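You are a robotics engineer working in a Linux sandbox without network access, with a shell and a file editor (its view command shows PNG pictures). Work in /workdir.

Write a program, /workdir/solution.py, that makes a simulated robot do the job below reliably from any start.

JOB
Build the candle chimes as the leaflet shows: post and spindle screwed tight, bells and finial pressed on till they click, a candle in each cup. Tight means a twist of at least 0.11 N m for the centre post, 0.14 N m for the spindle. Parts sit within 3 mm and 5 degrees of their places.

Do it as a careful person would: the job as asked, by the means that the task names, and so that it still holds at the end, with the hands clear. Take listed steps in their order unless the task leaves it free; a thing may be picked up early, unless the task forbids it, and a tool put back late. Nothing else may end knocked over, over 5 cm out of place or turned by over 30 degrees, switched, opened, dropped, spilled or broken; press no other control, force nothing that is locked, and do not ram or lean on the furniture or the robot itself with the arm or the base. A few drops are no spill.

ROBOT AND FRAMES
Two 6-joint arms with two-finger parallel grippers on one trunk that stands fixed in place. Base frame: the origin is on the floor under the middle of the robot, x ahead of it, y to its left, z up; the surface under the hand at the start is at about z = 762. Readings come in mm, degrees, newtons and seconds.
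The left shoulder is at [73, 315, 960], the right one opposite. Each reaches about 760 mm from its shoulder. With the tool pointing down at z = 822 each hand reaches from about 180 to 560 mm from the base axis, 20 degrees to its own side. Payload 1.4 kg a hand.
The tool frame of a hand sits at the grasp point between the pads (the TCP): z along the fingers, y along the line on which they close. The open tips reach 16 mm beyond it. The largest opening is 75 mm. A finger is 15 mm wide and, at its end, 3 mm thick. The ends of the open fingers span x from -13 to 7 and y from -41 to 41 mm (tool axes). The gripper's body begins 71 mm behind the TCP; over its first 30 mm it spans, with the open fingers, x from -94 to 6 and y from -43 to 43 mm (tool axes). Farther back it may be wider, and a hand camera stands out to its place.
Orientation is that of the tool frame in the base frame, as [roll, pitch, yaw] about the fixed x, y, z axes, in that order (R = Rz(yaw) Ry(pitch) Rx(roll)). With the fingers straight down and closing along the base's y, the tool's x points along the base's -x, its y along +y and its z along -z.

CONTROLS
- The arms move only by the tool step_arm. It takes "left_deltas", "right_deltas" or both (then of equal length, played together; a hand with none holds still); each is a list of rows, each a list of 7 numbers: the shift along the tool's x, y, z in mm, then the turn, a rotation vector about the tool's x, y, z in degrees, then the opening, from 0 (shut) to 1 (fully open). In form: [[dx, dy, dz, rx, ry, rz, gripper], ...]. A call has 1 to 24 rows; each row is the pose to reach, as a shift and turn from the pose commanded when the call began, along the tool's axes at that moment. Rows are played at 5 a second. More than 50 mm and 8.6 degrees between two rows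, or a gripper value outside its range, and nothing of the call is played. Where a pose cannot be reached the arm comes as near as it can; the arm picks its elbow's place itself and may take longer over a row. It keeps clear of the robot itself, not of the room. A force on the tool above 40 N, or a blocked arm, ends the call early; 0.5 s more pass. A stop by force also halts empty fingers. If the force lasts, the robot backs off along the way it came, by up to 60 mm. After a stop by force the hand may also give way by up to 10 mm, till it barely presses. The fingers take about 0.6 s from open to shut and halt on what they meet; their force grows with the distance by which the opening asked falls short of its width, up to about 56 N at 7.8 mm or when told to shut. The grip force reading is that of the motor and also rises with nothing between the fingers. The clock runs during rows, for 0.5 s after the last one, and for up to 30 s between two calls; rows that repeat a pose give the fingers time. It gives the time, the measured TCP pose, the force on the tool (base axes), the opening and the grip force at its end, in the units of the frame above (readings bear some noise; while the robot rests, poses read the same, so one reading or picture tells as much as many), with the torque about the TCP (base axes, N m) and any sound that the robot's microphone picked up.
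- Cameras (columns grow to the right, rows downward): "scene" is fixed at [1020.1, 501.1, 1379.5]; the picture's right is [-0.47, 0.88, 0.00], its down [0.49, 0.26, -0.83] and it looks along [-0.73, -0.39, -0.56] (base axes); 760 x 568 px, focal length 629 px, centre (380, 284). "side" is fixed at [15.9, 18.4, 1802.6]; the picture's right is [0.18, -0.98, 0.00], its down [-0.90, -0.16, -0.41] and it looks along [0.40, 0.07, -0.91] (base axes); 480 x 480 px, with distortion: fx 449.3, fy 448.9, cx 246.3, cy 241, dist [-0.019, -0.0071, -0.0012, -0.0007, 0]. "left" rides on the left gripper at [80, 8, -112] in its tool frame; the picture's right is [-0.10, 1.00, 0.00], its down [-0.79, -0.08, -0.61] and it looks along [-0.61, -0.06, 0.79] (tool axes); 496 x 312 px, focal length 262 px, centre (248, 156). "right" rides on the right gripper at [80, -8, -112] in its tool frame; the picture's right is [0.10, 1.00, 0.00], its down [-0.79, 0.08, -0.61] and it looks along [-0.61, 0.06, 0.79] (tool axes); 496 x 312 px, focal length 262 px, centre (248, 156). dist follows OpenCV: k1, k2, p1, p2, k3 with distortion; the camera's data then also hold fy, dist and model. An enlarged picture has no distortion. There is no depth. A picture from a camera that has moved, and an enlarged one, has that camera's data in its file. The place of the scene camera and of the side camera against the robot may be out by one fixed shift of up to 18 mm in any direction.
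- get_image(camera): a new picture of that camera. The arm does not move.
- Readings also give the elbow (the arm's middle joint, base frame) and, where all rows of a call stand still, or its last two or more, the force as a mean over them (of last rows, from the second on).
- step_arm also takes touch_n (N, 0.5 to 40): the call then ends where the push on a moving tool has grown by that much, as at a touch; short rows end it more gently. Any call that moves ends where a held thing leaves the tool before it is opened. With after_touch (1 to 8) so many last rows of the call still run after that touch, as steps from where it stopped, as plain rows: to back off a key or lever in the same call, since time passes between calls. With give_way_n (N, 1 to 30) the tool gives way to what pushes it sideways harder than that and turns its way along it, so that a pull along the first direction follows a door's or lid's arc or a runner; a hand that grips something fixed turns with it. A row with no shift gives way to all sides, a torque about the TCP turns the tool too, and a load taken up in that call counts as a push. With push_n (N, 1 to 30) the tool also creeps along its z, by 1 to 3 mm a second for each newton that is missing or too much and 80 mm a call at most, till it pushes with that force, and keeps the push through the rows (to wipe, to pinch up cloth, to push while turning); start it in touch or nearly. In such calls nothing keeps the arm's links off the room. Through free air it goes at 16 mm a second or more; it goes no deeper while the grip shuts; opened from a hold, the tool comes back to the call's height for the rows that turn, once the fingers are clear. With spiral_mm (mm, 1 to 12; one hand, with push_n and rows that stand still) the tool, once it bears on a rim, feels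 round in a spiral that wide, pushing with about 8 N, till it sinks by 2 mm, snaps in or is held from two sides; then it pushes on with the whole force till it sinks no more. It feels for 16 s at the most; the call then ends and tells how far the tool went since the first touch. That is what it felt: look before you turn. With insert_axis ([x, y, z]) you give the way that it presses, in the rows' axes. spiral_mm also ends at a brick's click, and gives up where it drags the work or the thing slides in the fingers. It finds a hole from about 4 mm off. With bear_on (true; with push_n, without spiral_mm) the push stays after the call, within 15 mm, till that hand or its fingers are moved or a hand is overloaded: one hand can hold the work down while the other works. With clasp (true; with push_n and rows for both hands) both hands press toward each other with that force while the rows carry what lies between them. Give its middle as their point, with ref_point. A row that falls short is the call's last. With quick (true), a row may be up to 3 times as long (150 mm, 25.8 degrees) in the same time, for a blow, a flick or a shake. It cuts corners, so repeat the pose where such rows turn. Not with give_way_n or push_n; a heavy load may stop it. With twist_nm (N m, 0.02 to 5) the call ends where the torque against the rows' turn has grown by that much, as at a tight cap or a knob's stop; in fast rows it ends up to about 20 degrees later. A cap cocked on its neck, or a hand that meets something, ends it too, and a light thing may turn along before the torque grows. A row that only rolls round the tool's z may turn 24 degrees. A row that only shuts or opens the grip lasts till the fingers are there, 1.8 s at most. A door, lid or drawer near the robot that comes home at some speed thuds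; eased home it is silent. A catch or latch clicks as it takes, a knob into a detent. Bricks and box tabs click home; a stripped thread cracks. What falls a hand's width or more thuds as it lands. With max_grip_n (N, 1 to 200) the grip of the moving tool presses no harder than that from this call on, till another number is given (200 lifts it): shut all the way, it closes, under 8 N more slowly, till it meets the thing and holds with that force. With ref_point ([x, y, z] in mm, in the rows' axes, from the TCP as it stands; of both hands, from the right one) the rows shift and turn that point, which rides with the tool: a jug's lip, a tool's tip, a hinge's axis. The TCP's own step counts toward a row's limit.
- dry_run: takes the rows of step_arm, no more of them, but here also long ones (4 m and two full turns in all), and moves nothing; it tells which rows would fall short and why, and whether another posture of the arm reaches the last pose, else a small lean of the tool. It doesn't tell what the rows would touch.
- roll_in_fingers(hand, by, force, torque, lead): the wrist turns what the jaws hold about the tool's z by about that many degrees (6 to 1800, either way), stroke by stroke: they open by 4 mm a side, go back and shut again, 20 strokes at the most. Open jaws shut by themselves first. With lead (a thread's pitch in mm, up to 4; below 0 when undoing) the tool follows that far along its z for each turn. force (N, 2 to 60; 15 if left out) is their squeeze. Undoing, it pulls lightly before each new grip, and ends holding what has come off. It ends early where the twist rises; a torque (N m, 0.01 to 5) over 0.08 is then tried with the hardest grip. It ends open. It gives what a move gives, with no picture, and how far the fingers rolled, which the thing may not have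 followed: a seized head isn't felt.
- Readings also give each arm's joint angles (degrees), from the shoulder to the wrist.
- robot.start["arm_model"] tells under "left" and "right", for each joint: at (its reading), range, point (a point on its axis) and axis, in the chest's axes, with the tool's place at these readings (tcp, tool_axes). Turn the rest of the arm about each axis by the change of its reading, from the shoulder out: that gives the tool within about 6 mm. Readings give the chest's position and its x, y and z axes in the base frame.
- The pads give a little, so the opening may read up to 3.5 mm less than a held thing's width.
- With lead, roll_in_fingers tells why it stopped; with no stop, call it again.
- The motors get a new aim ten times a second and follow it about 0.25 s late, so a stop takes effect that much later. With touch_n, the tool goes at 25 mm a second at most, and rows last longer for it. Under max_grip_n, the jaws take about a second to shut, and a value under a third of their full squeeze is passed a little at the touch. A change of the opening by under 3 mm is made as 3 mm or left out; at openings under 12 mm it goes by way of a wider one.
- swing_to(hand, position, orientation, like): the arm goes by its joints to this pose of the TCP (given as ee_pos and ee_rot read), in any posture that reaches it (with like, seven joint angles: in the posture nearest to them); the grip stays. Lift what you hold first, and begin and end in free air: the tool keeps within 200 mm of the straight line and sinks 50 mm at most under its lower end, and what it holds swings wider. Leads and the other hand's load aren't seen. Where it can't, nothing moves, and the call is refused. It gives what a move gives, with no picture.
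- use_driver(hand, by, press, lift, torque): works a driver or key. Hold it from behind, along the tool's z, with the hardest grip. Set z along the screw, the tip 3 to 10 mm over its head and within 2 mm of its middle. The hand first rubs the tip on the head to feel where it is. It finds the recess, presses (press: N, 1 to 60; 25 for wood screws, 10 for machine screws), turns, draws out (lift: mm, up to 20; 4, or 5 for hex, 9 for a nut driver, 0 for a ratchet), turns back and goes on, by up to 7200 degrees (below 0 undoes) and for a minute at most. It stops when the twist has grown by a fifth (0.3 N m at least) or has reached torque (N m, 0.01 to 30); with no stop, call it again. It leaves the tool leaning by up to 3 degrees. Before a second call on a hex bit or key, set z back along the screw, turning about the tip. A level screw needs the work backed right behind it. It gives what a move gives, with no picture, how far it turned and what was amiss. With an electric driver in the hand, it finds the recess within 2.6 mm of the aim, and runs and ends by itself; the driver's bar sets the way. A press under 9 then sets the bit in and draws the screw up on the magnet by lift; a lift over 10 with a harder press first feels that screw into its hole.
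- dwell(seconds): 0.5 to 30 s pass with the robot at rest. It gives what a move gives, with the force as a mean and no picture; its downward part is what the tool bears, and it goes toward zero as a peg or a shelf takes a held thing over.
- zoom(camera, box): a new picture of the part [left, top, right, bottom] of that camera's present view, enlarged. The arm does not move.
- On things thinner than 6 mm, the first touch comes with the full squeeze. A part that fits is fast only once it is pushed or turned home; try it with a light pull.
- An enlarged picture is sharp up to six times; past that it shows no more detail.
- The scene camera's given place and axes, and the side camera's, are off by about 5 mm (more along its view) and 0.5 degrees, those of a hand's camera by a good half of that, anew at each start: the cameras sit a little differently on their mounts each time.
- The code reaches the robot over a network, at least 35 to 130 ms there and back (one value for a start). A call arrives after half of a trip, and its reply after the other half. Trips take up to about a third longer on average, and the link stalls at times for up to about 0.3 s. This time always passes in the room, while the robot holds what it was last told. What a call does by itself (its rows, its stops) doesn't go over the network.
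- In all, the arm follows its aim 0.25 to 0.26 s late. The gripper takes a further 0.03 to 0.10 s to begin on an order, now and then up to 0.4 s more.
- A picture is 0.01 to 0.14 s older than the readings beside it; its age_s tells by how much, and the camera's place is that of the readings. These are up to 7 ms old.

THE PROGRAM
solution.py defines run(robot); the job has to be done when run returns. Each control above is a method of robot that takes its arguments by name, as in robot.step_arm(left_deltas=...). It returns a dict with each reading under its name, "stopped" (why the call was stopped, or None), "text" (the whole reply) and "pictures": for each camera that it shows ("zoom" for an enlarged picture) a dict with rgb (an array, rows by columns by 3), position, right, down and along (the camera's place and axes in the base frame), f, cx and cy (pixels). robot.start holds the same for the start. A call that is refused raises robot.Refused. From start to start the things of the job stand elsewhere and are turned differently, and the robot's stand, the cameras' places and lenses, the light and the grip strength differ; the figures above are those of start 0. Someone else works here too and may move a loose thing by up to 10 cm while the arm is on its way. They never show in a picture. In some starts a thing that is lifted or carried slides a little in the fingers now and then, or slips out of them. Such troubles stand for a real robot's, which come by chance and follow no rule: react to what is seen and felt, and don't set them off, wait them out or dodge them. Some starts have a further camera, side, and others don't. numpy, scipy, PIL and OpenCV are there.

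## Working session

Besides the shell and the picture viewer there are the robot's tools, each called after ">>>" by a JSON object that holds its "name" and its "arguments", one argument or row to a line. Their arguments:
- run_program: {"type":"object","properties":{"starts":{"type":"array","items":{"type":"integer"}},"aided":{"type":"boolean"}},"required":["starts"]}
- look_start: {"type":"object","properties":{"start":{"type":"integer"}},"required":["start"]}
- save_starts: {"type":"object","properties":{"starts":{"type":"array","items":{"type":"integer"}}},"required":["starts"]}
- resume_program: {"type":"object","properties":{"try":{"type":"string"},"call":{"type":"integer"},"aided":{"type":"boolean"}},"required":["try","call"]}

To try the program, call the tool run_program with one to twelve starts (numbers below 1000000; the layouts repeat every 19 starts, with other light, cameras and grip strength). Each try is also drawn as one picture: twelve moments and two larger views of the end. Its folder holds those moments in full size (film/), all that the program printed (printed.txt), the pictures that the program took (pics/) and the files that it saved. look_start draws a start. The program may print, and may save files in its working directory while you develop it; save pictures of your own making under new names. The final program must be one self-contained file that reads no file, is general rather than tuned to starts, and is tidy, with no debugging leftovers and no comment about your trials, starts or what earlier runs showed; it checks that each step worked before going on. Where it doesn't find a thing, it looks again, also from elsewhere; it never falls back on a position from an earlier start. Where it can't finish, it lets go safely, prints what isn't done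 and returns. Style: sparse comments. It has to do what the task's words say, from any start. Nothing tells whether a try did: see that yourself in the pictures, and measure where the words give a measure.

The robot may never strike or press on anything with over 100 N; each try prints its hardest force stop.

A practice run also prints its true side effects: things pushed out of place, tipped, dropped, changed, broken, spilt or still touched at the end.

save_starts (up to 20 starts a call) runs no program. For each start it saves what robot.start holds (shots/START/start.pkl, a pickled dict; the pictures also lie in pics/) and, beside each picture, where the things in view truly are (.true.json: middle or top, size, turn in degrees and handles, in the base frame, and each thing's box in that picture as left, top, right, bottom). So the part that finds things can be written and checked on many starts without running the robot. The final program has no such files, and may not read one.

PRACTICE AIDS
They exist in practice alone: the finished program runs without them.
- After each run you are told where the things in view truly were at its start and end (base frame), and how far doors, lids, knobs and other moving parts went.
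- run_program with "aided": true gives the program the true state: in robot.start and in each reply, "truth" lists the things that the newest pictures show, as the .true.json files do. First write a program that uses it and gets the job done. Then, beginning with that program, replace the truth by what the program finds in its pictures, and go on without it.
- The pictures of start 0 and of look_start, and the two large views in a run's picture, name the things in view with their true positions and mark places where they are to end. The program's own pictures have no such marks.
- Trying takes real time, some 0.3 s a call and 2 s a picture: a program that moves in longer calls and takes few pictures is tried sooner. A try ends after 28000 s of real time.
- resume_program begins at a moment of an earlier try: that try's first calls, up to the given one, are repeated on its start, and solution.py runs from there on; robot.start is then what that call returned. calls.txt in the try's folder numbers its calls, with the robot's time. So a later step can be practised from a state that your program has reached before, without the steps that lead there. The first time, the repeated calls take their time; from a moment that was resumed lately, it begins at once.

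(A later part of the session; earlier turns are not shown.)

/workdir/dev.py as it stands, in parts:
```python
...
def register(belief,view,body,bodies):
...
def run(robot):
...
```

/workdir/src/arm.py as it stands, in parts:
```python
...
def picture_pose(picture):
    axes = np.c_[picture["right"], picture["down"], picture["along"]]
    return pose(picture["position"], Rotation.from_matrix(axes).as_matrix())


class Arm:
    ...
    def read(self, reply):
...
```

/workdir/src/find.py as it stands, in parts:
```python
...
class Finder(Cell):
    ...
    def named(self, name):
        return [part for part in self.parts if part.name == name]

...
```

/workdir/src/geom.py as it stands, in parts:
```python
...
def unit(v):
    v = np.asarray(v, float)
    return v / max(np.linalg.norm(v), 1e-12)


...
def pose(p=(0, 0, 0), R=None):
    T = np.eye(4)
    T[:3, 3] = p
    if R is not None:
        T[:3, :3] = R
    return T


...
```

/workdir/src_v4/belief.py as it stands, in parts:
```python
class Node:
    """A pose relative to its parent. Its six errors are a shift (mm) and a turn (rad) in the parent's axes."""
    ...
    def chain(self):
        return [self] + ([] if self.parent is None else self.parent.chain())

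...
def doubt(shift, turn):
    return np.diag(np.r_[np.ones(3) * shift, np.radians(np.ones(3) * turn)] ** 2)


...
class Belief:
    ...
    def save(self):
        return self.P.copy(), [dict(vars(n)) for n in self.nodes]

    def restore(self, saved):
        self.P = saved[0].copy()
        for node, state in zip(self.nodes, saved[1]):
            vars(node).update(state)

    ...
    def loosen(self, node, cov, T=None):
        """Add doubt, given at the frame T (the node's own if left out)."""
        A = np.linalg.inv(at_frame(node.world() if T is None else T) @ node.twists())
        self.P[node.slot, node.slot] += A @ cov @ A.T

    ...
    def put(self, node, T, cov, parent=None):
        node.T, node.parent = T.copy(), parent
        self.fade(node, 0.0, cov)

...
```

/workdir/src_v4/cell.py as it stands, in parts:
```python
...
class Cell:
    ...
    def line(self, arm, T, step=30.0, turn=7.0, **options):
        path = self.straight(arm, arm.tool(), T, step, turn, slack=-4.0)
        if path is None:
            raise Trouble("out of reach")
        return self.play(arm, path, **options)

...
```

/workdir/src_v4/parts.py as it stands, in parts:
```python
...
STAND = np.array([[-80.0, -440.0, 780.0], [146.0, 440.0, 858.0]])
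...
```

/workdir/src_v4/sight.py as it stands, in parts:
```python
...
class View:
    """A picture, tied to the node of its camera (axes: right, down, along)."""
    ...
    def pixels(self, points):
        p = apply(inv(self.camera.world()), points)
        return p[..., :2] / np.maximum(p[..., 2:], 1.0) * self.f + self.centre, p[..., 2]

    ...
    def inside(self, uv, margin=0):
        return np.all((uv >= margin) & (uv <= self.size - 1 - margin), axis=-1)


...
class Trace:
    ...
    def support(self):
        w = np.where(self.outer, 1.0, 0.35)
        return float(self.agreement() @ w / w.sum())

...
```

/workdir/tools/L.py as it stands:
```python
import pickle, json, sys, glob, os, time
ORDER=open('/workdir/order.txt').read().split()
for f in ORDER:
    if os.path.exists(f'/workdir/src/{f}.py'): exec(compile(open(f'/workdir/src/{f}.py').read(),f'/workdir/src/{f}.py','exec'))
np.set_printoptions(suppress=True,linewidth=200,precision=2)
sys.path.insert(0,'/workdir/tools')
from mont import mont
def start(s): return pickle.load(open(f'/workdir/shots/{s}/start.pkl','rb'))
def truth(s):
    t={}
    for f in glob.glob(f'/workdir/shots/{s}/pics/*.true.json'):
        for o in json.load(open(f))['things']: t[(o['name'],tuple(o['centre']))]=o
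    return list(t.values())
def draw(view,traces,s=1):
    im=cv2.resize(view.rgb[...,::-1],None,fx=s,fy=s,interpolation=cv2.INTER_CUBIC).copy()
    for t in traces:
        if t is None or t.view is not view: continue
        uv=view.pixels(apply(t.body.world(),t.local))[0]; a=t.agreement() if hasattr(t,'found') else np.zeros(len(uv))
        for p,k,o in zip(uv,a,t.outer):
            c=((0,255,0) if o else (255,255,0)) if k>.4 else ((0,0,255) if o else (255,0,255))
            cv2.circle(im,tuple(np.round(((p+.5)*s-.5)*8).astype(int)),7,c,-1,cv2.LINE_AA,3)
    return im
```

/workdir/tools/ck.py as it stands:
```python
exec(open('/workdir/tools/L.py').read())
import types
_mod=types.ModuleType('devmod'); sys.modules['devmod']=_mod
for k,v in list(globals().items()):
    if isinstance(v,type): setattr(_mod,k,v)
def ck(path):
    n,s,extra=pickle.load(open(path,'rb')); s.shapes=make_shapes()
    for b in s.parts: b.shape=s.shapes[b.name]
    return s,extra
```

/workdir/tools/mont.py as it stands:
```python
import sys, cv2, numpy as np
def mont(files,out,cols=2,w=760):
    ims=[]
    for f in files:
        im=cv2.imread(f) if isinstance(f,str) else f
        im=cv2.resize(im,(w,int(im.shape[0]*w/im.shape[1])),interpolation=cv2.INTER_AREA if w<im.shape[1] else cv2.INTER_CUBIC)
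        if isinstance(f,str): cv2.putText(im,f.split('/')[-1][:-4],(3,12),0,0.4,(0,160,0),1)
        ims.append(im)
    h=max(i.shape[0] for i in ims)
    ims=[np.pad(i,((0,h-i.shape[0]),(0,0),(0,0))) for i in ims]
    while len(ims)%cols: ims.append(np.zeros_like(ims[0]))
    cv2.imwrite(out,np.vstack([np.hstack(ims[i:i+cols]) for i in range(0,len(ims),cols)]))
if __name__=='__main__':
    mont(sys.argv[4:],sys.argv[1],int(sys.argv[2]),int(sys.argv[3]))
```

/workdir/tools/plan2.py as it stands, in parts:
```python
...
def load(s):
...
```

```bash
cd /workdir && L=runs/028_start40/log.txt; n=$(grep -n "LEAN wheel" $L | head -1 | cut -d: -f1); sed -n "$((n-12)),$((n+50))p" $L | cut -c1-230
```

```text
  #950 t1252 L4 8.5mm 1.8d g0 > 310.4 24.1 1012.2 F0,-1,14 M-0.04 op16.8 sq53  {'heard': 'snap'} 
  #951 t1254 L4 17.3mm 4.4d g0 > 310.5 23.5 1012.9 F-1,0,6 M0.05 op16.8 sq53   
  #952 t1255 L4 14.5mm 3.4d g0 > 310.7 23.5 1013.6 F0,0,5 M0.00 op16.8 sq53   
  #953 t1256 L4 14.9mm 3.4d g0 > 311.2 23.4 1014.2 F-0,1,-0 M-0.03 op16.8 sq53   
-- release left wheel 
  #954 t1257 L1 0.6mm 0.5d g0 > 311.3 23.1 1014.0 F-2,3,1 M-0.07 op16.8 sq53   
  #955 t1258 L3 0.0mm 0.0d g34 > 311.8 23.7 1013.8 F0,-0,1 M-0.01 op33.8 sq0   
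  #956 t1260 L7 54.3mm 0.6d g34 > 312.3 25.4 1069.2 F-1,1,-2 M0.06 op33.8 sq0   
   @957 left: fing 95/0.0 fing 90/0.0 whee 64/0.7 whee 68/0.8 fini 85/1.5 bell 48/0.7 spin 70/0.1 
   @958 scene: whee 41/0.1 whee 51/0.7 fini 74/0.5 
 VERIFIED finial -0.4,0.5,-0.5 tilt 2.3 yaw 157 
   @959 scene: whee 72/3.0 whee 75/2.9 fini 59/0.2 fini 63/1.2 
 LEAN wheel 2.8 
 OPTION cpu0: 119 left [('lean 25 toward -46', array([ 312.5,   23.9, 1015.7]))] 
-- grasp left finial 
-- approach left finial 
  #962 t1264 L1 0.0mm 0.0d g42 > 311.3 26.3 1069.0 F-1,1,-1 M-0.01 op41.8 sq0   
  #963 t1265 L3 2.9mm 4.5d g42 > 313.8 24.0 1066.8 F1,-1,2 M-0.02 op41.8 sq0   
-- check left finial 
   @964 left: fing 91/0.0 fini 85/1.2 whee 37!4/1.9 
   @965 scene: fini 63/0.1 fini 69/0.8 
   @966 scene: base 83/0.0 rack 94/0.0 
  #967 t1268 L6 37.7mm 0.8d g42 touch_=18 > 312.7 23.9 1029.4 F1,-1,1 M0.04 op41.8 sq0   
   @968 left: fing 93/0.0 fing 91/0.0 fini 87/0.7 whee 59!3/2.1 
  #969 t1270 L3 14.4mm 1.1d g42 touch_=18 > 312.3 25.8 1014.3 F-0,-0,-1 M0.00 op41.8 sq0   
   @970 left: fing 88/0.0 fing 85/0.0 fini 69/0.7 fini 66/1.4 
  #971 t1271 L2 0.7mm 0.3d g42 > 311.9 25.4 1013.9 F-0,-1,-0 M0.04 op41.8 sq0   
  #972 t1272 L2 0.9mm 0.1d g42 > 312.7 24.9 1015.4 F-1,1,-1 M0.03 op41.8 sq0   
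  #973 t1274 L3 0.0mm 0.0d g0 max_gr=50 > 312.8 24.8 1015.4 F0,-1,0 M-0.02 op17.0 sq53   
   @974 left: fing 73/0.0 fing 76/0.0 spin 78/1.1 fini 33/0.3 fini 38/7.8 whee 78/0.1 bell 80/0.3 
 chart left @975 
   @975 left: fini 75/1.8 
 REFIT True finial pad in part [-6.2  1.2 51.8] cpu0.5 lean 22 
  #976 t1277 L9 39.4mm 4.1d g0 > 306.0 31.6 1054.5 F-2,1,-3 M0.02 op17.0 sq54   
  #977 t1278 L1 1.5mm 0.4d g0 > 307.4 30.4 1055.4 F4,-4,3 M-0.02 op17.0 sq53   
  #978 t1279 L1 1.1mm 0.3d g0 > 308.4 30.8 1055.2 F-0,-0,-1 M0.01 op17.0 sq53   
  #979 t1280 L1 0.8mm 0.3d g0 > 308.6 30.9 1055.4 F0,-0,-0 M0.02 op17.0 sq53   
  #980 t1281 L1 0.7mm 0.2d g0 > 308.8 30.6 1055.3 F-2,2,-2 M-0.01 op17.0 sq53   
   @981 left: fing 78/0.0 fing 75/0.0 spin 85/1.3 fini 22/0.8 fini 42/12.4 whee 11/0.1 arm 2/0.0 bell 52/0.9 
 chart left @982 
   @982 left: fini 43/1.4 fini 42/0.6 fini 42/1.7 fini 36/4.1 
 REFIT False finial pad in part [-6.2  1.2 51.8] cpu0.8 lean 22 
  #983 t1283 L1 1.2mm 0.1d g0 > 308.6 30.9 1056.3 F0,-1,1 M-0.02 op17.0 sq53   
 hover -0.1,-0.6,0.8 tilt 0.0 yaw -163 
  #984 t1284 L2 4.6mm 0.2d g0 > 307.2 32.1 1052.2 F1,-1,0 M-0.02 op17.0 sq53   
  #985 t1285 L1 1.3mm 0.2d g0 > 307.2 31.8 1050.7 F2,-1,-0 M0.03 op17.0 sq53   
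 sunk 1.7,0.4,-4.9 tilt 0.4 yaw -163 
-- release left wheel 
  #986 t1285 L1 3.1mm 0.8d g0 > 306.7 31.9 1048.8 F2,-2,0 M-0.10 op17.0 sq53   
  #987 t1287 L3 0.0mm 0.0d g34 > 306.8 31.9 1048.9 F1,-0,0 M-0.02 op34.0 sq0   
  #988 t1288 L6 40.4mm 1.1d g34 > 305.3 32.6 1092.7 F-3,4,-4 M0.01 op34.0 sq0   
   @989 left: whee 4/1.4 whee 5/7.8 fini 2/0.8 fini 3/6.0 
   @990 scene: whee 11/0.4 whee 11/14.1 fini 16/2.2 fini 17/10.5 
TROUBLE Lost("the finial isn't where it was") t1288 #990 verify:1879 <leave:1874 <straighten:1922 <crown:2076 <perform:2151 <build:2176 
  #991 t1291 L3 1.3mm 0.8d g34 > 305.4 33.1 1089.6 F1,-1,0 M-0.05 op34.0 sq0   
  #992 t1292 L2 0.0mm 0.0d g36 > 305.7 33.0 1089.0 F1,-1,1 M-0.02 op37.0 sq0   
  #993 t1293 R3 4.4mm 0.3d g32 > 252.5 -466.4 983.2 F-1,0,-0 M0.04 op32.0 sq0   
  #994 t1294 R2 0.0mm 0.0d g36 > 252.5 -466.3 983.2 F-1,1,-0 M0.00 op36.0 sq0   
-- trace finial 
-- stays base 
  #995 t1296 L5 131.7mm 6.6d g36 > 222.2 119.2 1037.9 F1,-1,2 M-0.01 op37.0 sq0   
   @996 left: fing 80/0.0 fing 90/0.0 base 67/1.6 base 68/2.4 whee 19/1.4 whee 20/2.0 post 57/0.2 post 60/0.6 
   @997 scene: base 84/0.1 whee 11/0.7 whee 9/4.1 post 71/0.1 post 74/0.8 
```

```bash
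cd /workdir && R=runs/028_start40; python3 tools/mont.py /tmp/m.jpg 3 520 $R/v0957_left.jpg $R/v0958_scene.jpg $R/v0959_scene.jpg $R/v0970_left.jpg $R/v0974_left.jpg $R/v0975_left.jpg; R=runs/028_start49; L=$R/log.txt; n=$(grep -n "TROUBLE" $L | head -1 | cut -d: -f1); sed -n "$((n-22)),$((n+50))p" $L | cut -c1-200; grep BELIEF $L | head -1
```

```text
 VERIFIED post -0.0,-0.0,-0.3 tilt 0.0 yaw -14 
BELIEF base 302,70,778 y-2 t0; leaflet 588,-160,894 y-73 t0; rack 378,293,774 y90 t0; candle 378,225,817 y90 t0; candle 378,270,818 y90 t0; candle 378,315,817 y90 t0; candle 377,360,817 y90 t0; wheel 
CHECKPOINT 1 call 240 t382 cpu55 
STEP 1 candle 1 in its cup 
-- move spindle 
  #241 t394 L13 414.6mm 68.6d g40 > 251.4 470.8 983.8 F0,0,0 M0.00 op40.5 sq0   
 OPTION cpu5: 17 right [('lean 10 toward 19', array([184.9, -16.4, 784. ])), ('lean 10 toward -221', array([278.1, -83.5, 784. ]))] 
-- grasp right spindle 
-- approach right spindle 
  #246 t395 R1 0.0mm 0.0d g45 > 250.6 -470.6 985.6 F0,-1,-1 M-0.01 op45.1 sq0   
  #247 t399 R16 478.8mm 59.3d g45 > 185.1 -15.5 829.7 F-1,-1,0 M-0.01 op45.1 sq0   
-- check right spindle 
   @248 right: fing 0/0.0 fing 81/0.0 spin 2/2.6 spin 1/6.3 
   @249 side: spin 10/0.1 spin 12/1.9 
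 chart right @250 
 guess spindle 0.60 at [ 324.8 -214.6  772.4] cpu0.5 
   @251 right: spin 24/3.9 spin 30/2.6 spin 21/6.9 
 confirm spindle False  
   @252 right: spin 18/5.2 spin 16/8.7 spin 21/6.7 
 confirm spindle False  
   @253 right: spin 23/8.3 spin 18/4.0 spin 20/3.8 
 confirm spindle False  
TROUBLE Lost("the spindle isn't where it was") t399 #253 check:1646 <approach:1665 <grasp:1686 <lift:1703 <move:1752 <draw_out:1929 <place_candle:1933 <perform:2151 <build:2176 
  #254 t403 L3 1.9mm 0.6d g40 > 251.9 471.0 983.3 F0,0,0 M0.00 op40.5 sq0   
  #255 t404 R3 2.8mm 0.2d g45 > 184.7 -15.8 829.8 F-1,-2,-0 M-0.03 op45.1 sq0   
  #256 t406 R4 30.9mm 0.3d g45 > 184.3 -16.6 857.5 F1,3,-1 M0.01 op45.1 sq0   
  #257 t407 R4 28.3mm 0.2d g45 > 183.8 -17.0 885.1 F0,-1,-1 M0.02 op45.1 sq0   
  #258 t409 R4 27.6mm 0.0d g45 > 182.5 -19.3 912.6 F0,1,-0 M0.02 op45.1 sq0   
  #259 t410 R4 26.9mm 0.2d g45 > 181.8 -21.9 939.9 F0,0,-0 M-0.02 op45.1 sq0   
-- trace spindle 
 chart scene @260 
   @260 scene: base 84/0.1 whee 11/0.0 post 80/0.0 arm 82/0.0 
 guess spindle 0.72 at [ 331.4 -202.4  772.4] cpu1.2 
   @261 scene: spin 39/5.3 spin 21/5.9 spin 40/6.4 
 confirm spindle False  
   @262 scene: spin 57/2.4 spin 30/2.3 spin 25/3.0 
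 confirm spindle False  
   @263 scene: spin 28/8.2 spin 28/4.8 spin 27/3.0 
 confirm spindle False  
 chart side @264 
   @264 side: base 73/0.0 whee 16/0.0 post 77/0.1 arm 82/0.0 
 guess spindle 0.67 at [371.1 -27.3 772.4] cpu1.0 
   @265 side: spin 41/8.5 spin 27/1.1 spin 34/3.0 
 confirm spindle False  
   @266 side: spin 31/2.0 spin 26/14.2 spin 32/9.2 
 confirm spindle False  
   @267 side: spin 23/27.9 spin 16/24.6 
 confirm spindle False  
  #268 t419 R6 129.2mm 28.6d g45 > 212.1 -136.6 988.1 F0,1,1 M-0.01 op45.1 sq0   
 chart right @269 
   @269 right: base 76/4.4 whee 7/3.8 arm 64/0.8 
 guess spindle 0.71 at [188.6  -6.  772.4] cpu0.8 
   @270 right: spin 79/3.2 spin 16/3.3 
 confirm spindle True [175.9 -47.2 772.9] 
BELIEF base 302,70,778 y-2 t0; leaflet 588,-160,894 y-73 t0; rack 378,293,774 y90 t0; candle 378,225,818 y90 t0; candle 378,270,818 y90 t0; candle 378,315,817 y90 t0; candle 377,360,817 y90 t0; wheel 
STEP 1 candle 1 in its cup 
-- move spindle 
 OPTION cpu5: 17 right [('lean 10 toward 19', array([184.9, -15.5, 784. ])), ('lean 10 toward -221', array([278.1, -83.6, 784. ]))] 
-- grasp right spindle 
-- approach right spindle 
  #275 t429 R1 0.0mm 0.0d g45 > 212.0 -136.4 990.0 F0,1,0 M-0.03 op45.1 sq0   
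  #276 t431 R7 206.3mm 28.6d g45 > 183.7 -16.9 828.3 F-1,-1,-0 M-0.03 op45.1 sq0   
-- check right spindle 
   @277 right: fing 0/0.0 fing 57/0.0 spin 0/0.8 spin 1/5.4 
   @278 side: spin 11/0.2 spin 11/0.9 
 chart right @279 
 guess spindle 0.63 at [ 372.2 -198.6  772.4] cpu0.5 
   @280 right: spin 19/3.0 spin 14/6.7 spin 21/6.4 
 confirm spindle False  
   @281 right: spin 24/1.4 spin 23/2.6 spin 23!3/7.6 
 confirm spindle False  
   @282 right: spin 25/5.6 spin 24/2.8 spin 20/4.5 
 confirm spindle False  
BELIEF base 303,69,778 y-2 t0; leaflet 588,-160,894 y-73 t0; rack 378,292,775 y90 t0; candle 379,224,818 y90 t0; candle 379,269,818 y90 t0; candle 378,314,817 y90 t0; candle 378,359,817 y90 t0; wheel 337,-250,806 y42 t0; post 270,-96,830 y0 t0; arm 203,-240,775 y80 t0; finial 452,274,771 y-98 t93; bell 230,200,776 y0 t0; bell 216,348,776 y0 t0; spindle 176,-48,773 y-48 t89; 
```

View /tmp/m.jpg

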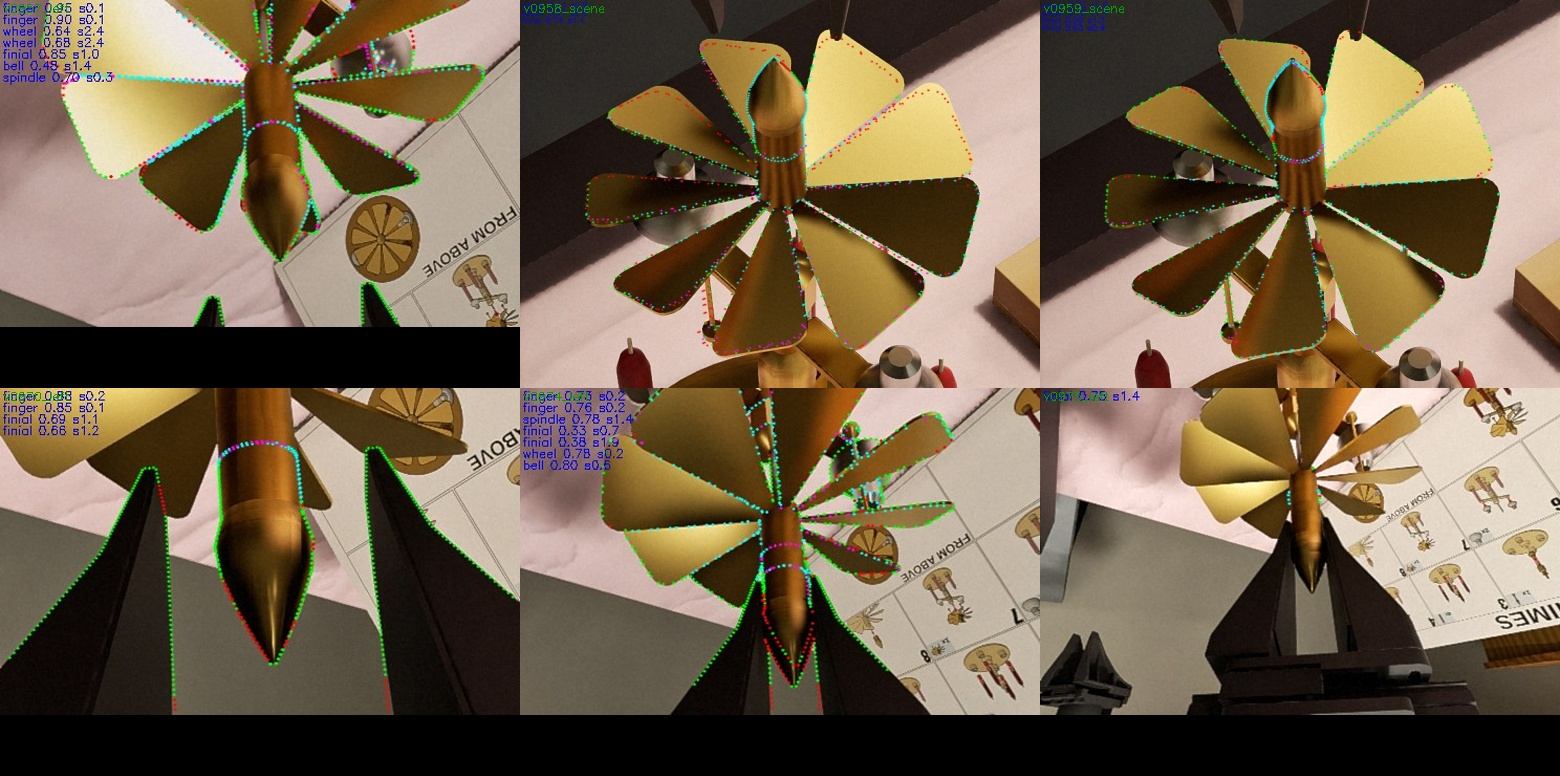

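```bash
cd /workdir && for s in 33 35 39 43 48; do grep -B2 "LEAN candle [3-9]" runs/028_start$s/log.txt | cut -c1-100 | tr '\n' '|'; echo; done; F=""; for s in 33 35 39 43 48; do for n in $(grep -B2 "LEAN candle [3-9]" runs/028_start$s/log.txt | grep -o "@[0-9]*" | head -2 | tr -d @); do F="$F $(ls runs/028_start$s/v$(printf %04d $n)_*.jpg)"; done; done; python3 tools/mont.py /tmp/m.jpg 4 400 $F runs/028_start49/v0248_right.jpg runs/028_start49/v0249_side.jpg
```

```text
 LEAN candle 0.4 |   @782 scene: cand 76!5/0.7 | LEAN candle 6.0 |--| LEAN candle 0.9 |   @994 scene: cand 90/0.3 | LEAN candle 3.2 |
 LEAN candle 0.3 |   @821 scene: cand 84/0.2 | LEAN candle 3.9 |
   @778 scene: cand 92/0.4 |   @779 side: cand 74/0.1 | LEAN candle 3.5 |
 LEAN candle 0.2 |   @943 scene: cand 89/0.1 | LEAN candle 3.3 |--| LEAN candle 0.2 |   @1109 scene: cand 90/0.0 | LEAN candle 3.8 |
STEP 9 vane wheel on the spindle |   @837 scene: cand 89/0.4 | LEAN candle 4.0 |
```

View /tmp/m.jpg

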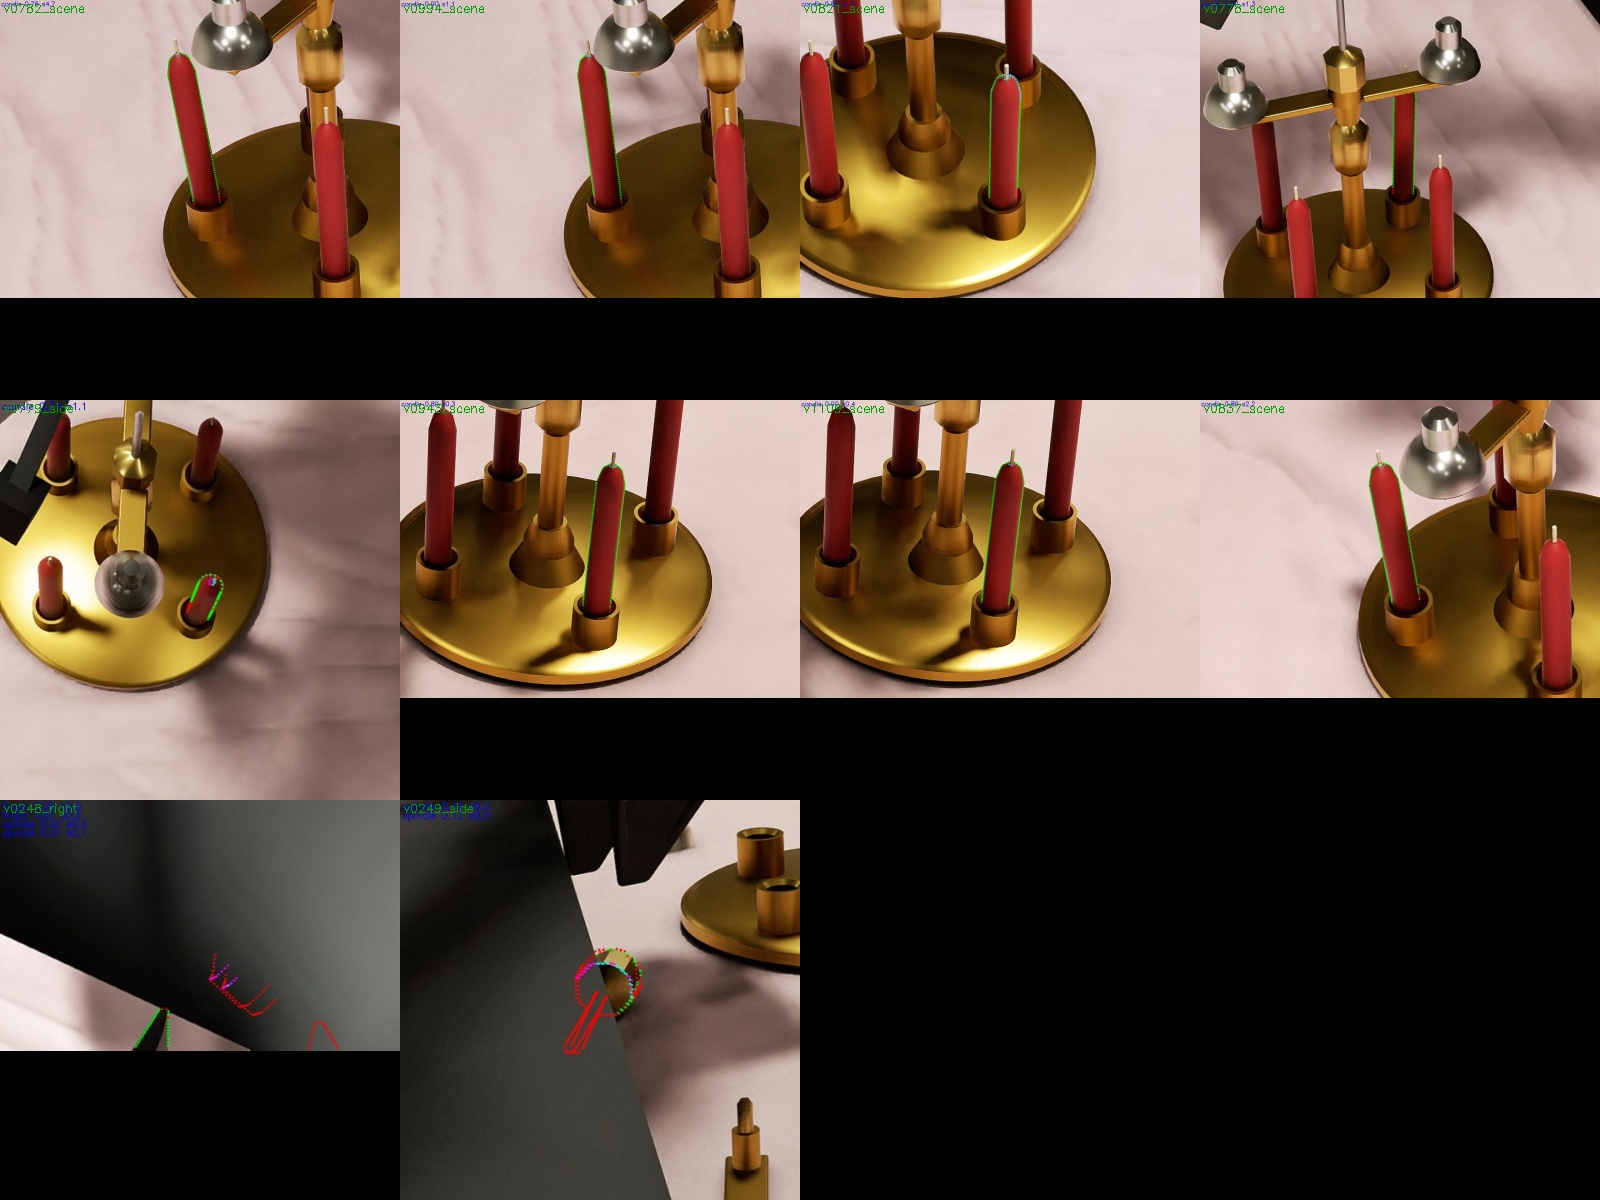

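```bash
cd /workdir && for s in 33 35 39 43 48 45 36 40; do echo "== $s"; grep -A2 "^BELIEF" runs/028_start$s/log.txt | python3 -c "
import sys,re
for l in sys.stdin:
    if l.startswith('BELIEF'): cur=''.join(re.findall(r'candle [-\d,]+ y-?\d+ t(\d+)',l))
    elif l.startswith('CHECKPOINT'): print(l.split()[1]+':'+cur,end=' ')
print('end',cur)
"; done; cat tools/cand.py | head -40
```

```text
== 33
0:0000 1:0000 2:0000 3:0000 4:0000 5:0000 6:0000 7:0000 8:0000 9:0000 10:0000 end 0310
== 35
0:0000 1:0000 2:0000 3:0000 4:0010 5:0010 6:0010 7:0020 8:0020 9:0020 10:0010 end 0010
== 39
0:0000 1:0000 2:0000 3:0100 4:0100 5:0100 6:0100 7:0100 8:0100 9:0100 10:0000 end 0100
== 43
0:0000 1:0000 2:0000 3:0000 4:0000 5:0000 6:0000 7:0000 8:0000 9:0000 10:0300 end 0300
== 48
0:0000 1:0000 2:0000 3:0000 4:0000 5:0000 6:0000 7:0000 8:0000 9:0000 10:0000 end 1000
== 45
0:0000 1:0000 2:0000 3:0000 4:0000 5:0000 6:0000 7:0000 8:0000 9:0000 10:0100 end 0100
== 36
0:0000 1:0000 2:0000 3:0000 4:0010 5:0010 6:0010 7:0020 8:0020 9:0020 10:0000 end 0010
== 40
0:0000 1:0000 2:0000 3:0000 4:0000 5:0000 6:0000 7:0000 8:0000 9:0000 10:0100 end 0100
import re,glob,numpy as np,sys
rows=[]
for f in sorted(glob.glob('runs/0[12]*/log.txt')):
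    L=open(f).read().split('\n')
    last=None
    for i,l in enumerate(L):
        if l.startswith(' sunk'): last=l
        if l.startswith(' VERIFIED candle'):
            t=float(re.search(r'tilt ([\d.]+)',l).group(1))
            if t>1.3: print(f[5:20],l.strip(),'|',last.strip(),'|',L[i+1].strip()[:170] if 'TRUE' in L[i+1] else '')
            rows.append(t)
print(len(rows),np.histogram(rows,[0,.5,1,1.5,2,2.5,3,4,9]))
```

```bash
cd /workdir && cat > /tmp/a.py <<'P'
exec(open('/workdir/tools/L.py').read())
ims=[]
for s in (0,11):
    st=start(s)
    for cam in ('scene','side'):
        p=st['pictures'][cam]; v=View(p,Node(picture_pose(p)))
        im=cv2.resize(np.ascontiguousarray((255*(v.rgb[...,::-1]/255.)**.6).astype(np.uint8)),None,fx=2,fy=2)
        c=np.array(list(itertools.product(*STAND.T)))
        uv=(v.pixels(c)[0]+.5)*2
        for i in range(8):
            for j in range(i):
                if (c[i]!=c[j]).sum()==1: cv2.line(im,tuple(uv[i].astype(int)),tuple(uv[j].astype(int)),(0,255,0),1)
        im=im[:700] if cam=='scene' else im[260:]
        cv2.imwrite(f'/tmp/s{s}{cam}.png',im); ims.append(im)
    print(p['position'],st['pictures']['scene']['position'],st['chest position'])
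out=np.vstack([np.hstack(ims[:2]),np.hstack(ims[2:])]); cv2.imwrite('/tmp/m.jpg',cv2.resize(out,None,fx=.75,fy=.75))
P
python3 /tmp/a.py
```

```text
[  15.9   18.4 1802.6] [1020.1  501.1 1379.5] [-0.0, -0.0, 960.1]
[ 266.6 -653.8 1535.3] [ 933.1   18.4 1536.5] [0.0, -0.0, 959.8]
```

View /tmp/m.jpg

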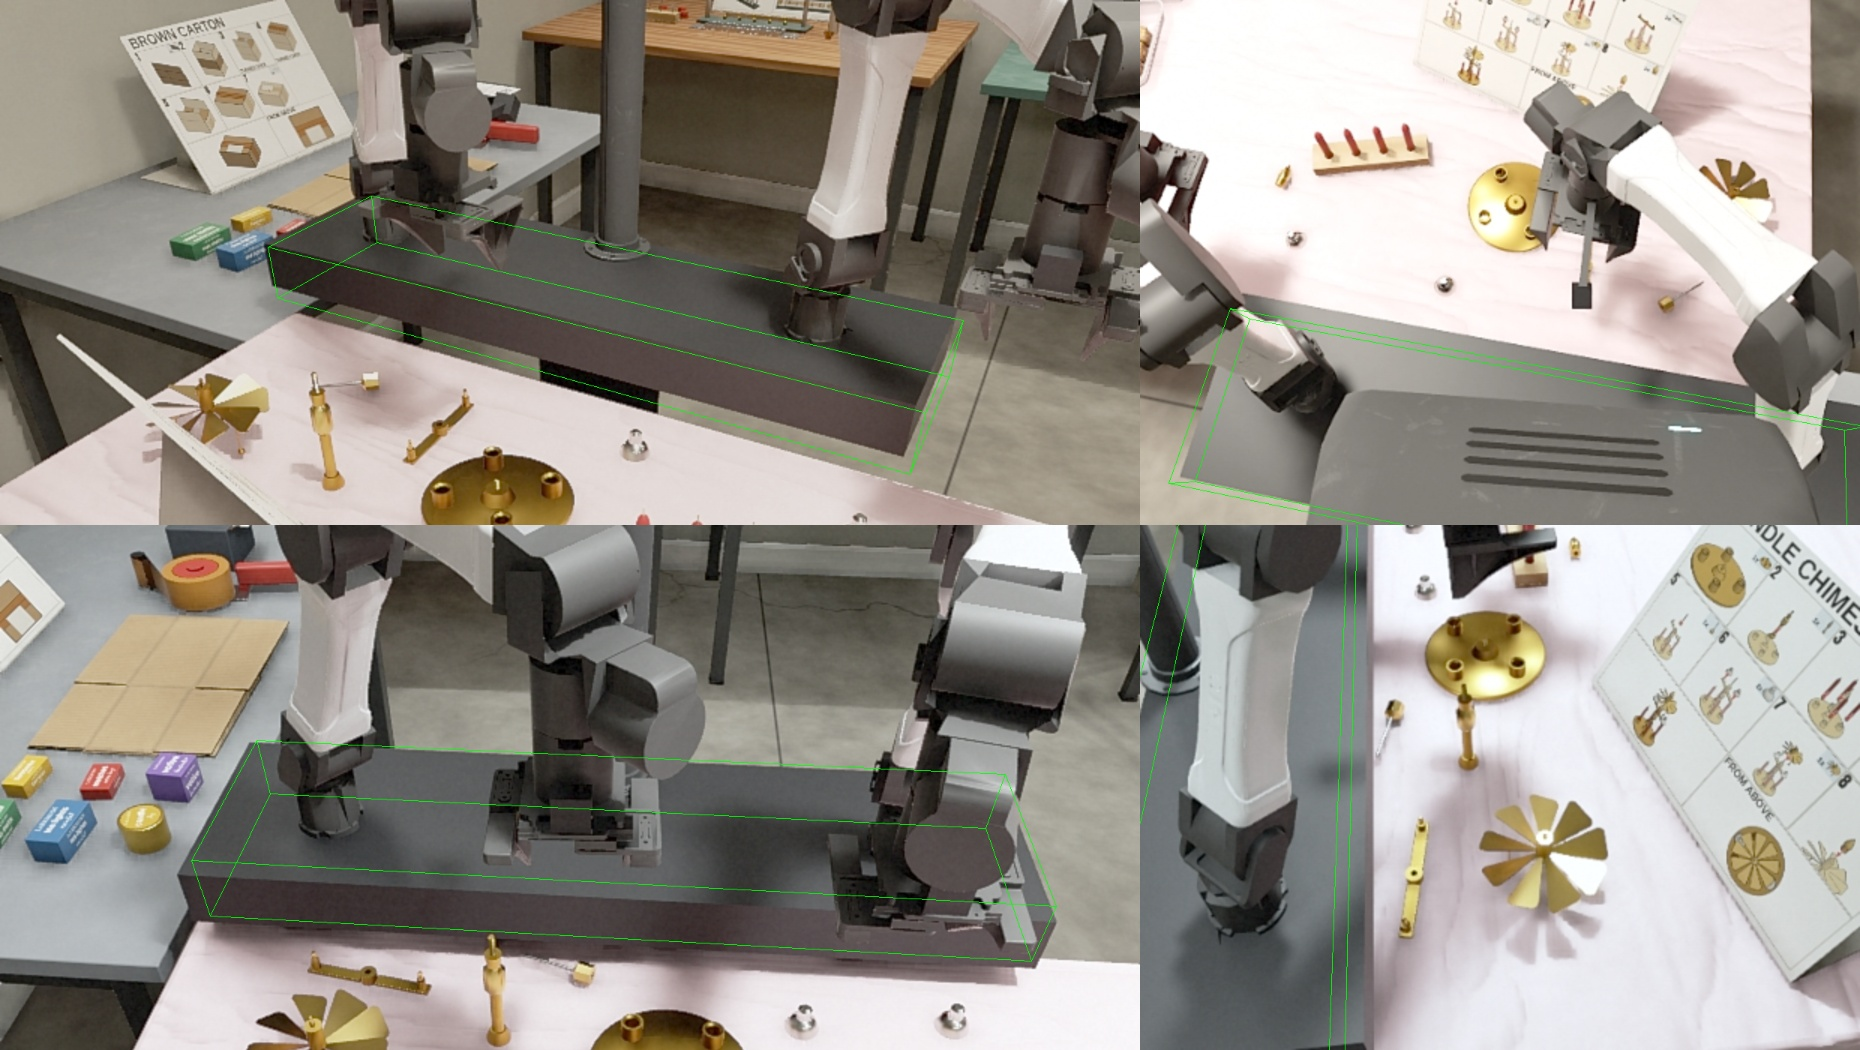

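```bash
cd /workdir && export OMP_NUM_THREADS=1; cat > /tmp/a.py <<'P'
exec(open('/workdir/tools/ck.py').read())
views=[]
for s in range(19):
    job,_=ck(f'/workdir/cks/{s}.pkl'); st=start(s)
    for cam in ('scene','side'):
        v=View(st['pictures'][cam],job.cameras[cam]); g=cv2.GaussianBlur(np.log(v.rgb.astype(np.float32).mean(2)+10),(0,0),.8)
        v.mag=np.minimum(np.hypot(cv2.Sobel(g,cv2.CV_32F,1,0),cv2.Sobel(g,cv2.CV_32F,0,1)),.6); views.append(v)
def sc(P):
    t=0
    for v in views:
        uv,d=v.pixels(P); ok=v.inside(uv,2)&(d>50)
        if ok.sum()>10: t+=cv2.remap(v.mag,uv[ok][None].astype(np.float32),None,cv2.INTER_LINEAR).mean()
    return t
ys=np.linspace(-420,420,120)
r=sorted([(sc(np.c_[0*ys+x,ys,0*ys+z]),x,z) for x in range(130,190,2) for z in range(766,890,2)],reverse=True)
seen=[]
for t,x,z in r:
    if all(abs(z-b)+abs(x-a)>14 for a,b in seen): seen.append((x,z)); print(round(t,2),x,z)
    if len(seen)>4: break
xs=np.linspace(-40,140,40)
for sg in (1,-1):
    r=sorted([(round(sc(np.c_[xs,0*xs+sg*y,0*xs+z]),2),y,z) for y in range(410,470,2) for z in range(840,880,2)],reverse=True); print(r[:3])
P
python3 /tmp/a.py
```

```text
14.66 162 858
13.68 166 798
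12.46 162 766
12.29 158 790
11.84 170 810
[(np.float32(13.83), 434, 858), (np.float32(13.76), 434, 856), (np.float32(13.63), 434, 860)]
[(np.float32(12.09), 434, 860), (np.float32(12.05), 432, 860), (np.float32(11.97), 438, 856)]
```

```bash
cd /workdir && export OMP_NUM_THREADS=1; ls runs/028_start33/pics | head -8; ls runs/028_start33/pics | wc -l; cat runs/028_start33/pics/$(ls runs/028_start33/pics | grep json | sed -n 20p); grep CHECKPOINT runs/028_start33/log.txt | tr '\n' ' '; grep -n "zoom\|get_image" runs/028_start33/calls.txt | head -5
```

```text
000_left.json
000_left.png
000_right.json
000_right.png
000_scene.json
000_scene.png
000_side.json
000_side.png
558
{"position": [619.5, 738.1, 1438.0], "right": [-0.9171, 0.3986, 0.0], "down": [0.2369, 0.545, -0.8043], "along": [-0.3206, -0.7376, -0.5942], "f": 4094.5, "cx": 623.8, "cy": 426.4, "age_s": 0.113}CHECKPOINT 0 call 46 t83 cpu29  CHECKPOINT 1 call 219 t347 cpu44  CHECKPOINT 2 call 263 t392 cpu49  CHECKPOINT 3 call 305 t431 cpu54  CHECKPOINT 4 call 351 t473 cpu60  CHECKPOINT 5 call 397 t516 cpu65  CHECKPOINT 6 call 446 t563 cpu72  CHECKPOINT 7 call 685 t941 cpu95  CHECKPOINT 8 call 735 t990 cpu101  CHECKPOINT 9 call 781 t1036 cpu107  CHECKPOINT 10 call 870 t1120 cpu119  2:2 3.3 s get_image
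3:3 4.0 s zoom
4:4 4.9 s get_image
6:6 9.1 s get_image
8:8 10.9 s get_image
```

```bash
cd /workdir && export OMP_NUM_THREADS=1; cat > tools/leans.py <<'P'
exec(open('/workdir/tools/ck.py').read())
import re
from PIL import Image
def hist(run):
    job,_=ck(f'{run}/ck_9.pkl'); cks=[(int(a),int(b)) for a,b in re.findall(r'CHECKPOINT (\d+) call (\d+)',open(run+'/log.txt').read())]
    calls=[l.split() for l in open(run+'/calls.txt')]; shots=[c for c in calls if c[3] in('zoom','get_image')]
    files=sorted(glob.glob(run+'/pics/*.json')); files=[f for f in files if not f.split('/')[-1].startswith('000')]
    saved=job.belief.save(); C=job.named('candle'); cam=job.cameras['scene']; out=[]
    sp=json.load(open(run+'/pics/000_scene.json'))['position']
    bodies=[b for b in job.things if job.base in b.chain()]
    for f in files:
        p=json.load(open(f)); k=int(f.split('/')[-1].split('_')[0])
        if np.linalg.norm(np.subtract(p['position'],sp))>1: continue
        n=int(shots[k-1][0]); step=max([a for a,b in cks if b<=n],default=-1)
        if step<1: continue
        p['rgb']=np.array(Image.open(f[:-4]+'png').convert('RGB')); v=View(p,cam); row=[]
        job.belief.restore(saved); job.belief.loosen(job.base,doubt([2,2,0],[0,0,2])); job.things=bodies
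        for c in C: job.belief.put(c,pose(c.T[:3,3]),doubt([.6,.6,.1],[3,3,1]),job.base)
        if v.f>1500 and step<6 : continue
        register(job.belief,v,job.base,bodies)
        for c in C:
            t=register(job.belief,v,c,bodies)
            rad=unit(c.T[:3,3]*[1,1,0])
            row.append('%5.1f'%np.degrees(c.T[:3,2]@rad) if t is not None and t.support()>.8 and len(t.uv)>25 else '    .')
        if any('.'!=r.strip() for r in row): print(run[-2:],'step',step,'#',n,'t',shots[k-1][1],'z' if v.f>1500 else ' ',*row)
for s in sys.argv[1:]: hist(f'/workdir/runs/{s}')
P
python3 tools/leans.py 028_start33 028_start43 | awk 'NR%1==0' | cut -c1-70 | pr -2 -t -w 150 | head -90
```

```text
Traceback (most recent call last):
  File "/workdir/tools/leans.py", line 26, in <module>
    for s in sys.argv[1:]: hist(f'/workdir/runs/{s}')
                           ~~~~^^^^^^^^^^^^^^^^^^^^^^
  File "/workdir/tools/leans.py", line 14, in hist
    n=int(shots[k-1][0]); step=max([a for a,b in cks if b<=n],default=-1)
          ~~~~~^^^^^
IndexError: list index out of range
```

```bash
cd /workdir && ls runs/028_start33/pics | sed -n '9,24p' | tr '\n' ' '; ls runs/028_start33/pics | tail -6| tr '\n' ' '; grep -c "zoom\|get_image" runs/028_start33/calls.txt; ls runs/028_start33/pics | grep -c "scene\|zoom"
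```

```text
002_side.json 002_side.png 003_zoom.json 003_zoom.png 004_scene.json 004_scene.png 006_left.json 006_left.png 009_left.json 009_left.png 011_left.json 011_left.png 015_right.json 015_right.png 017_right.json 017_right.png 982_scene.json 982_scene.png 984_zoom.json 984_zoom.png 986_zoom.json 986_zoom.png 275
528
```

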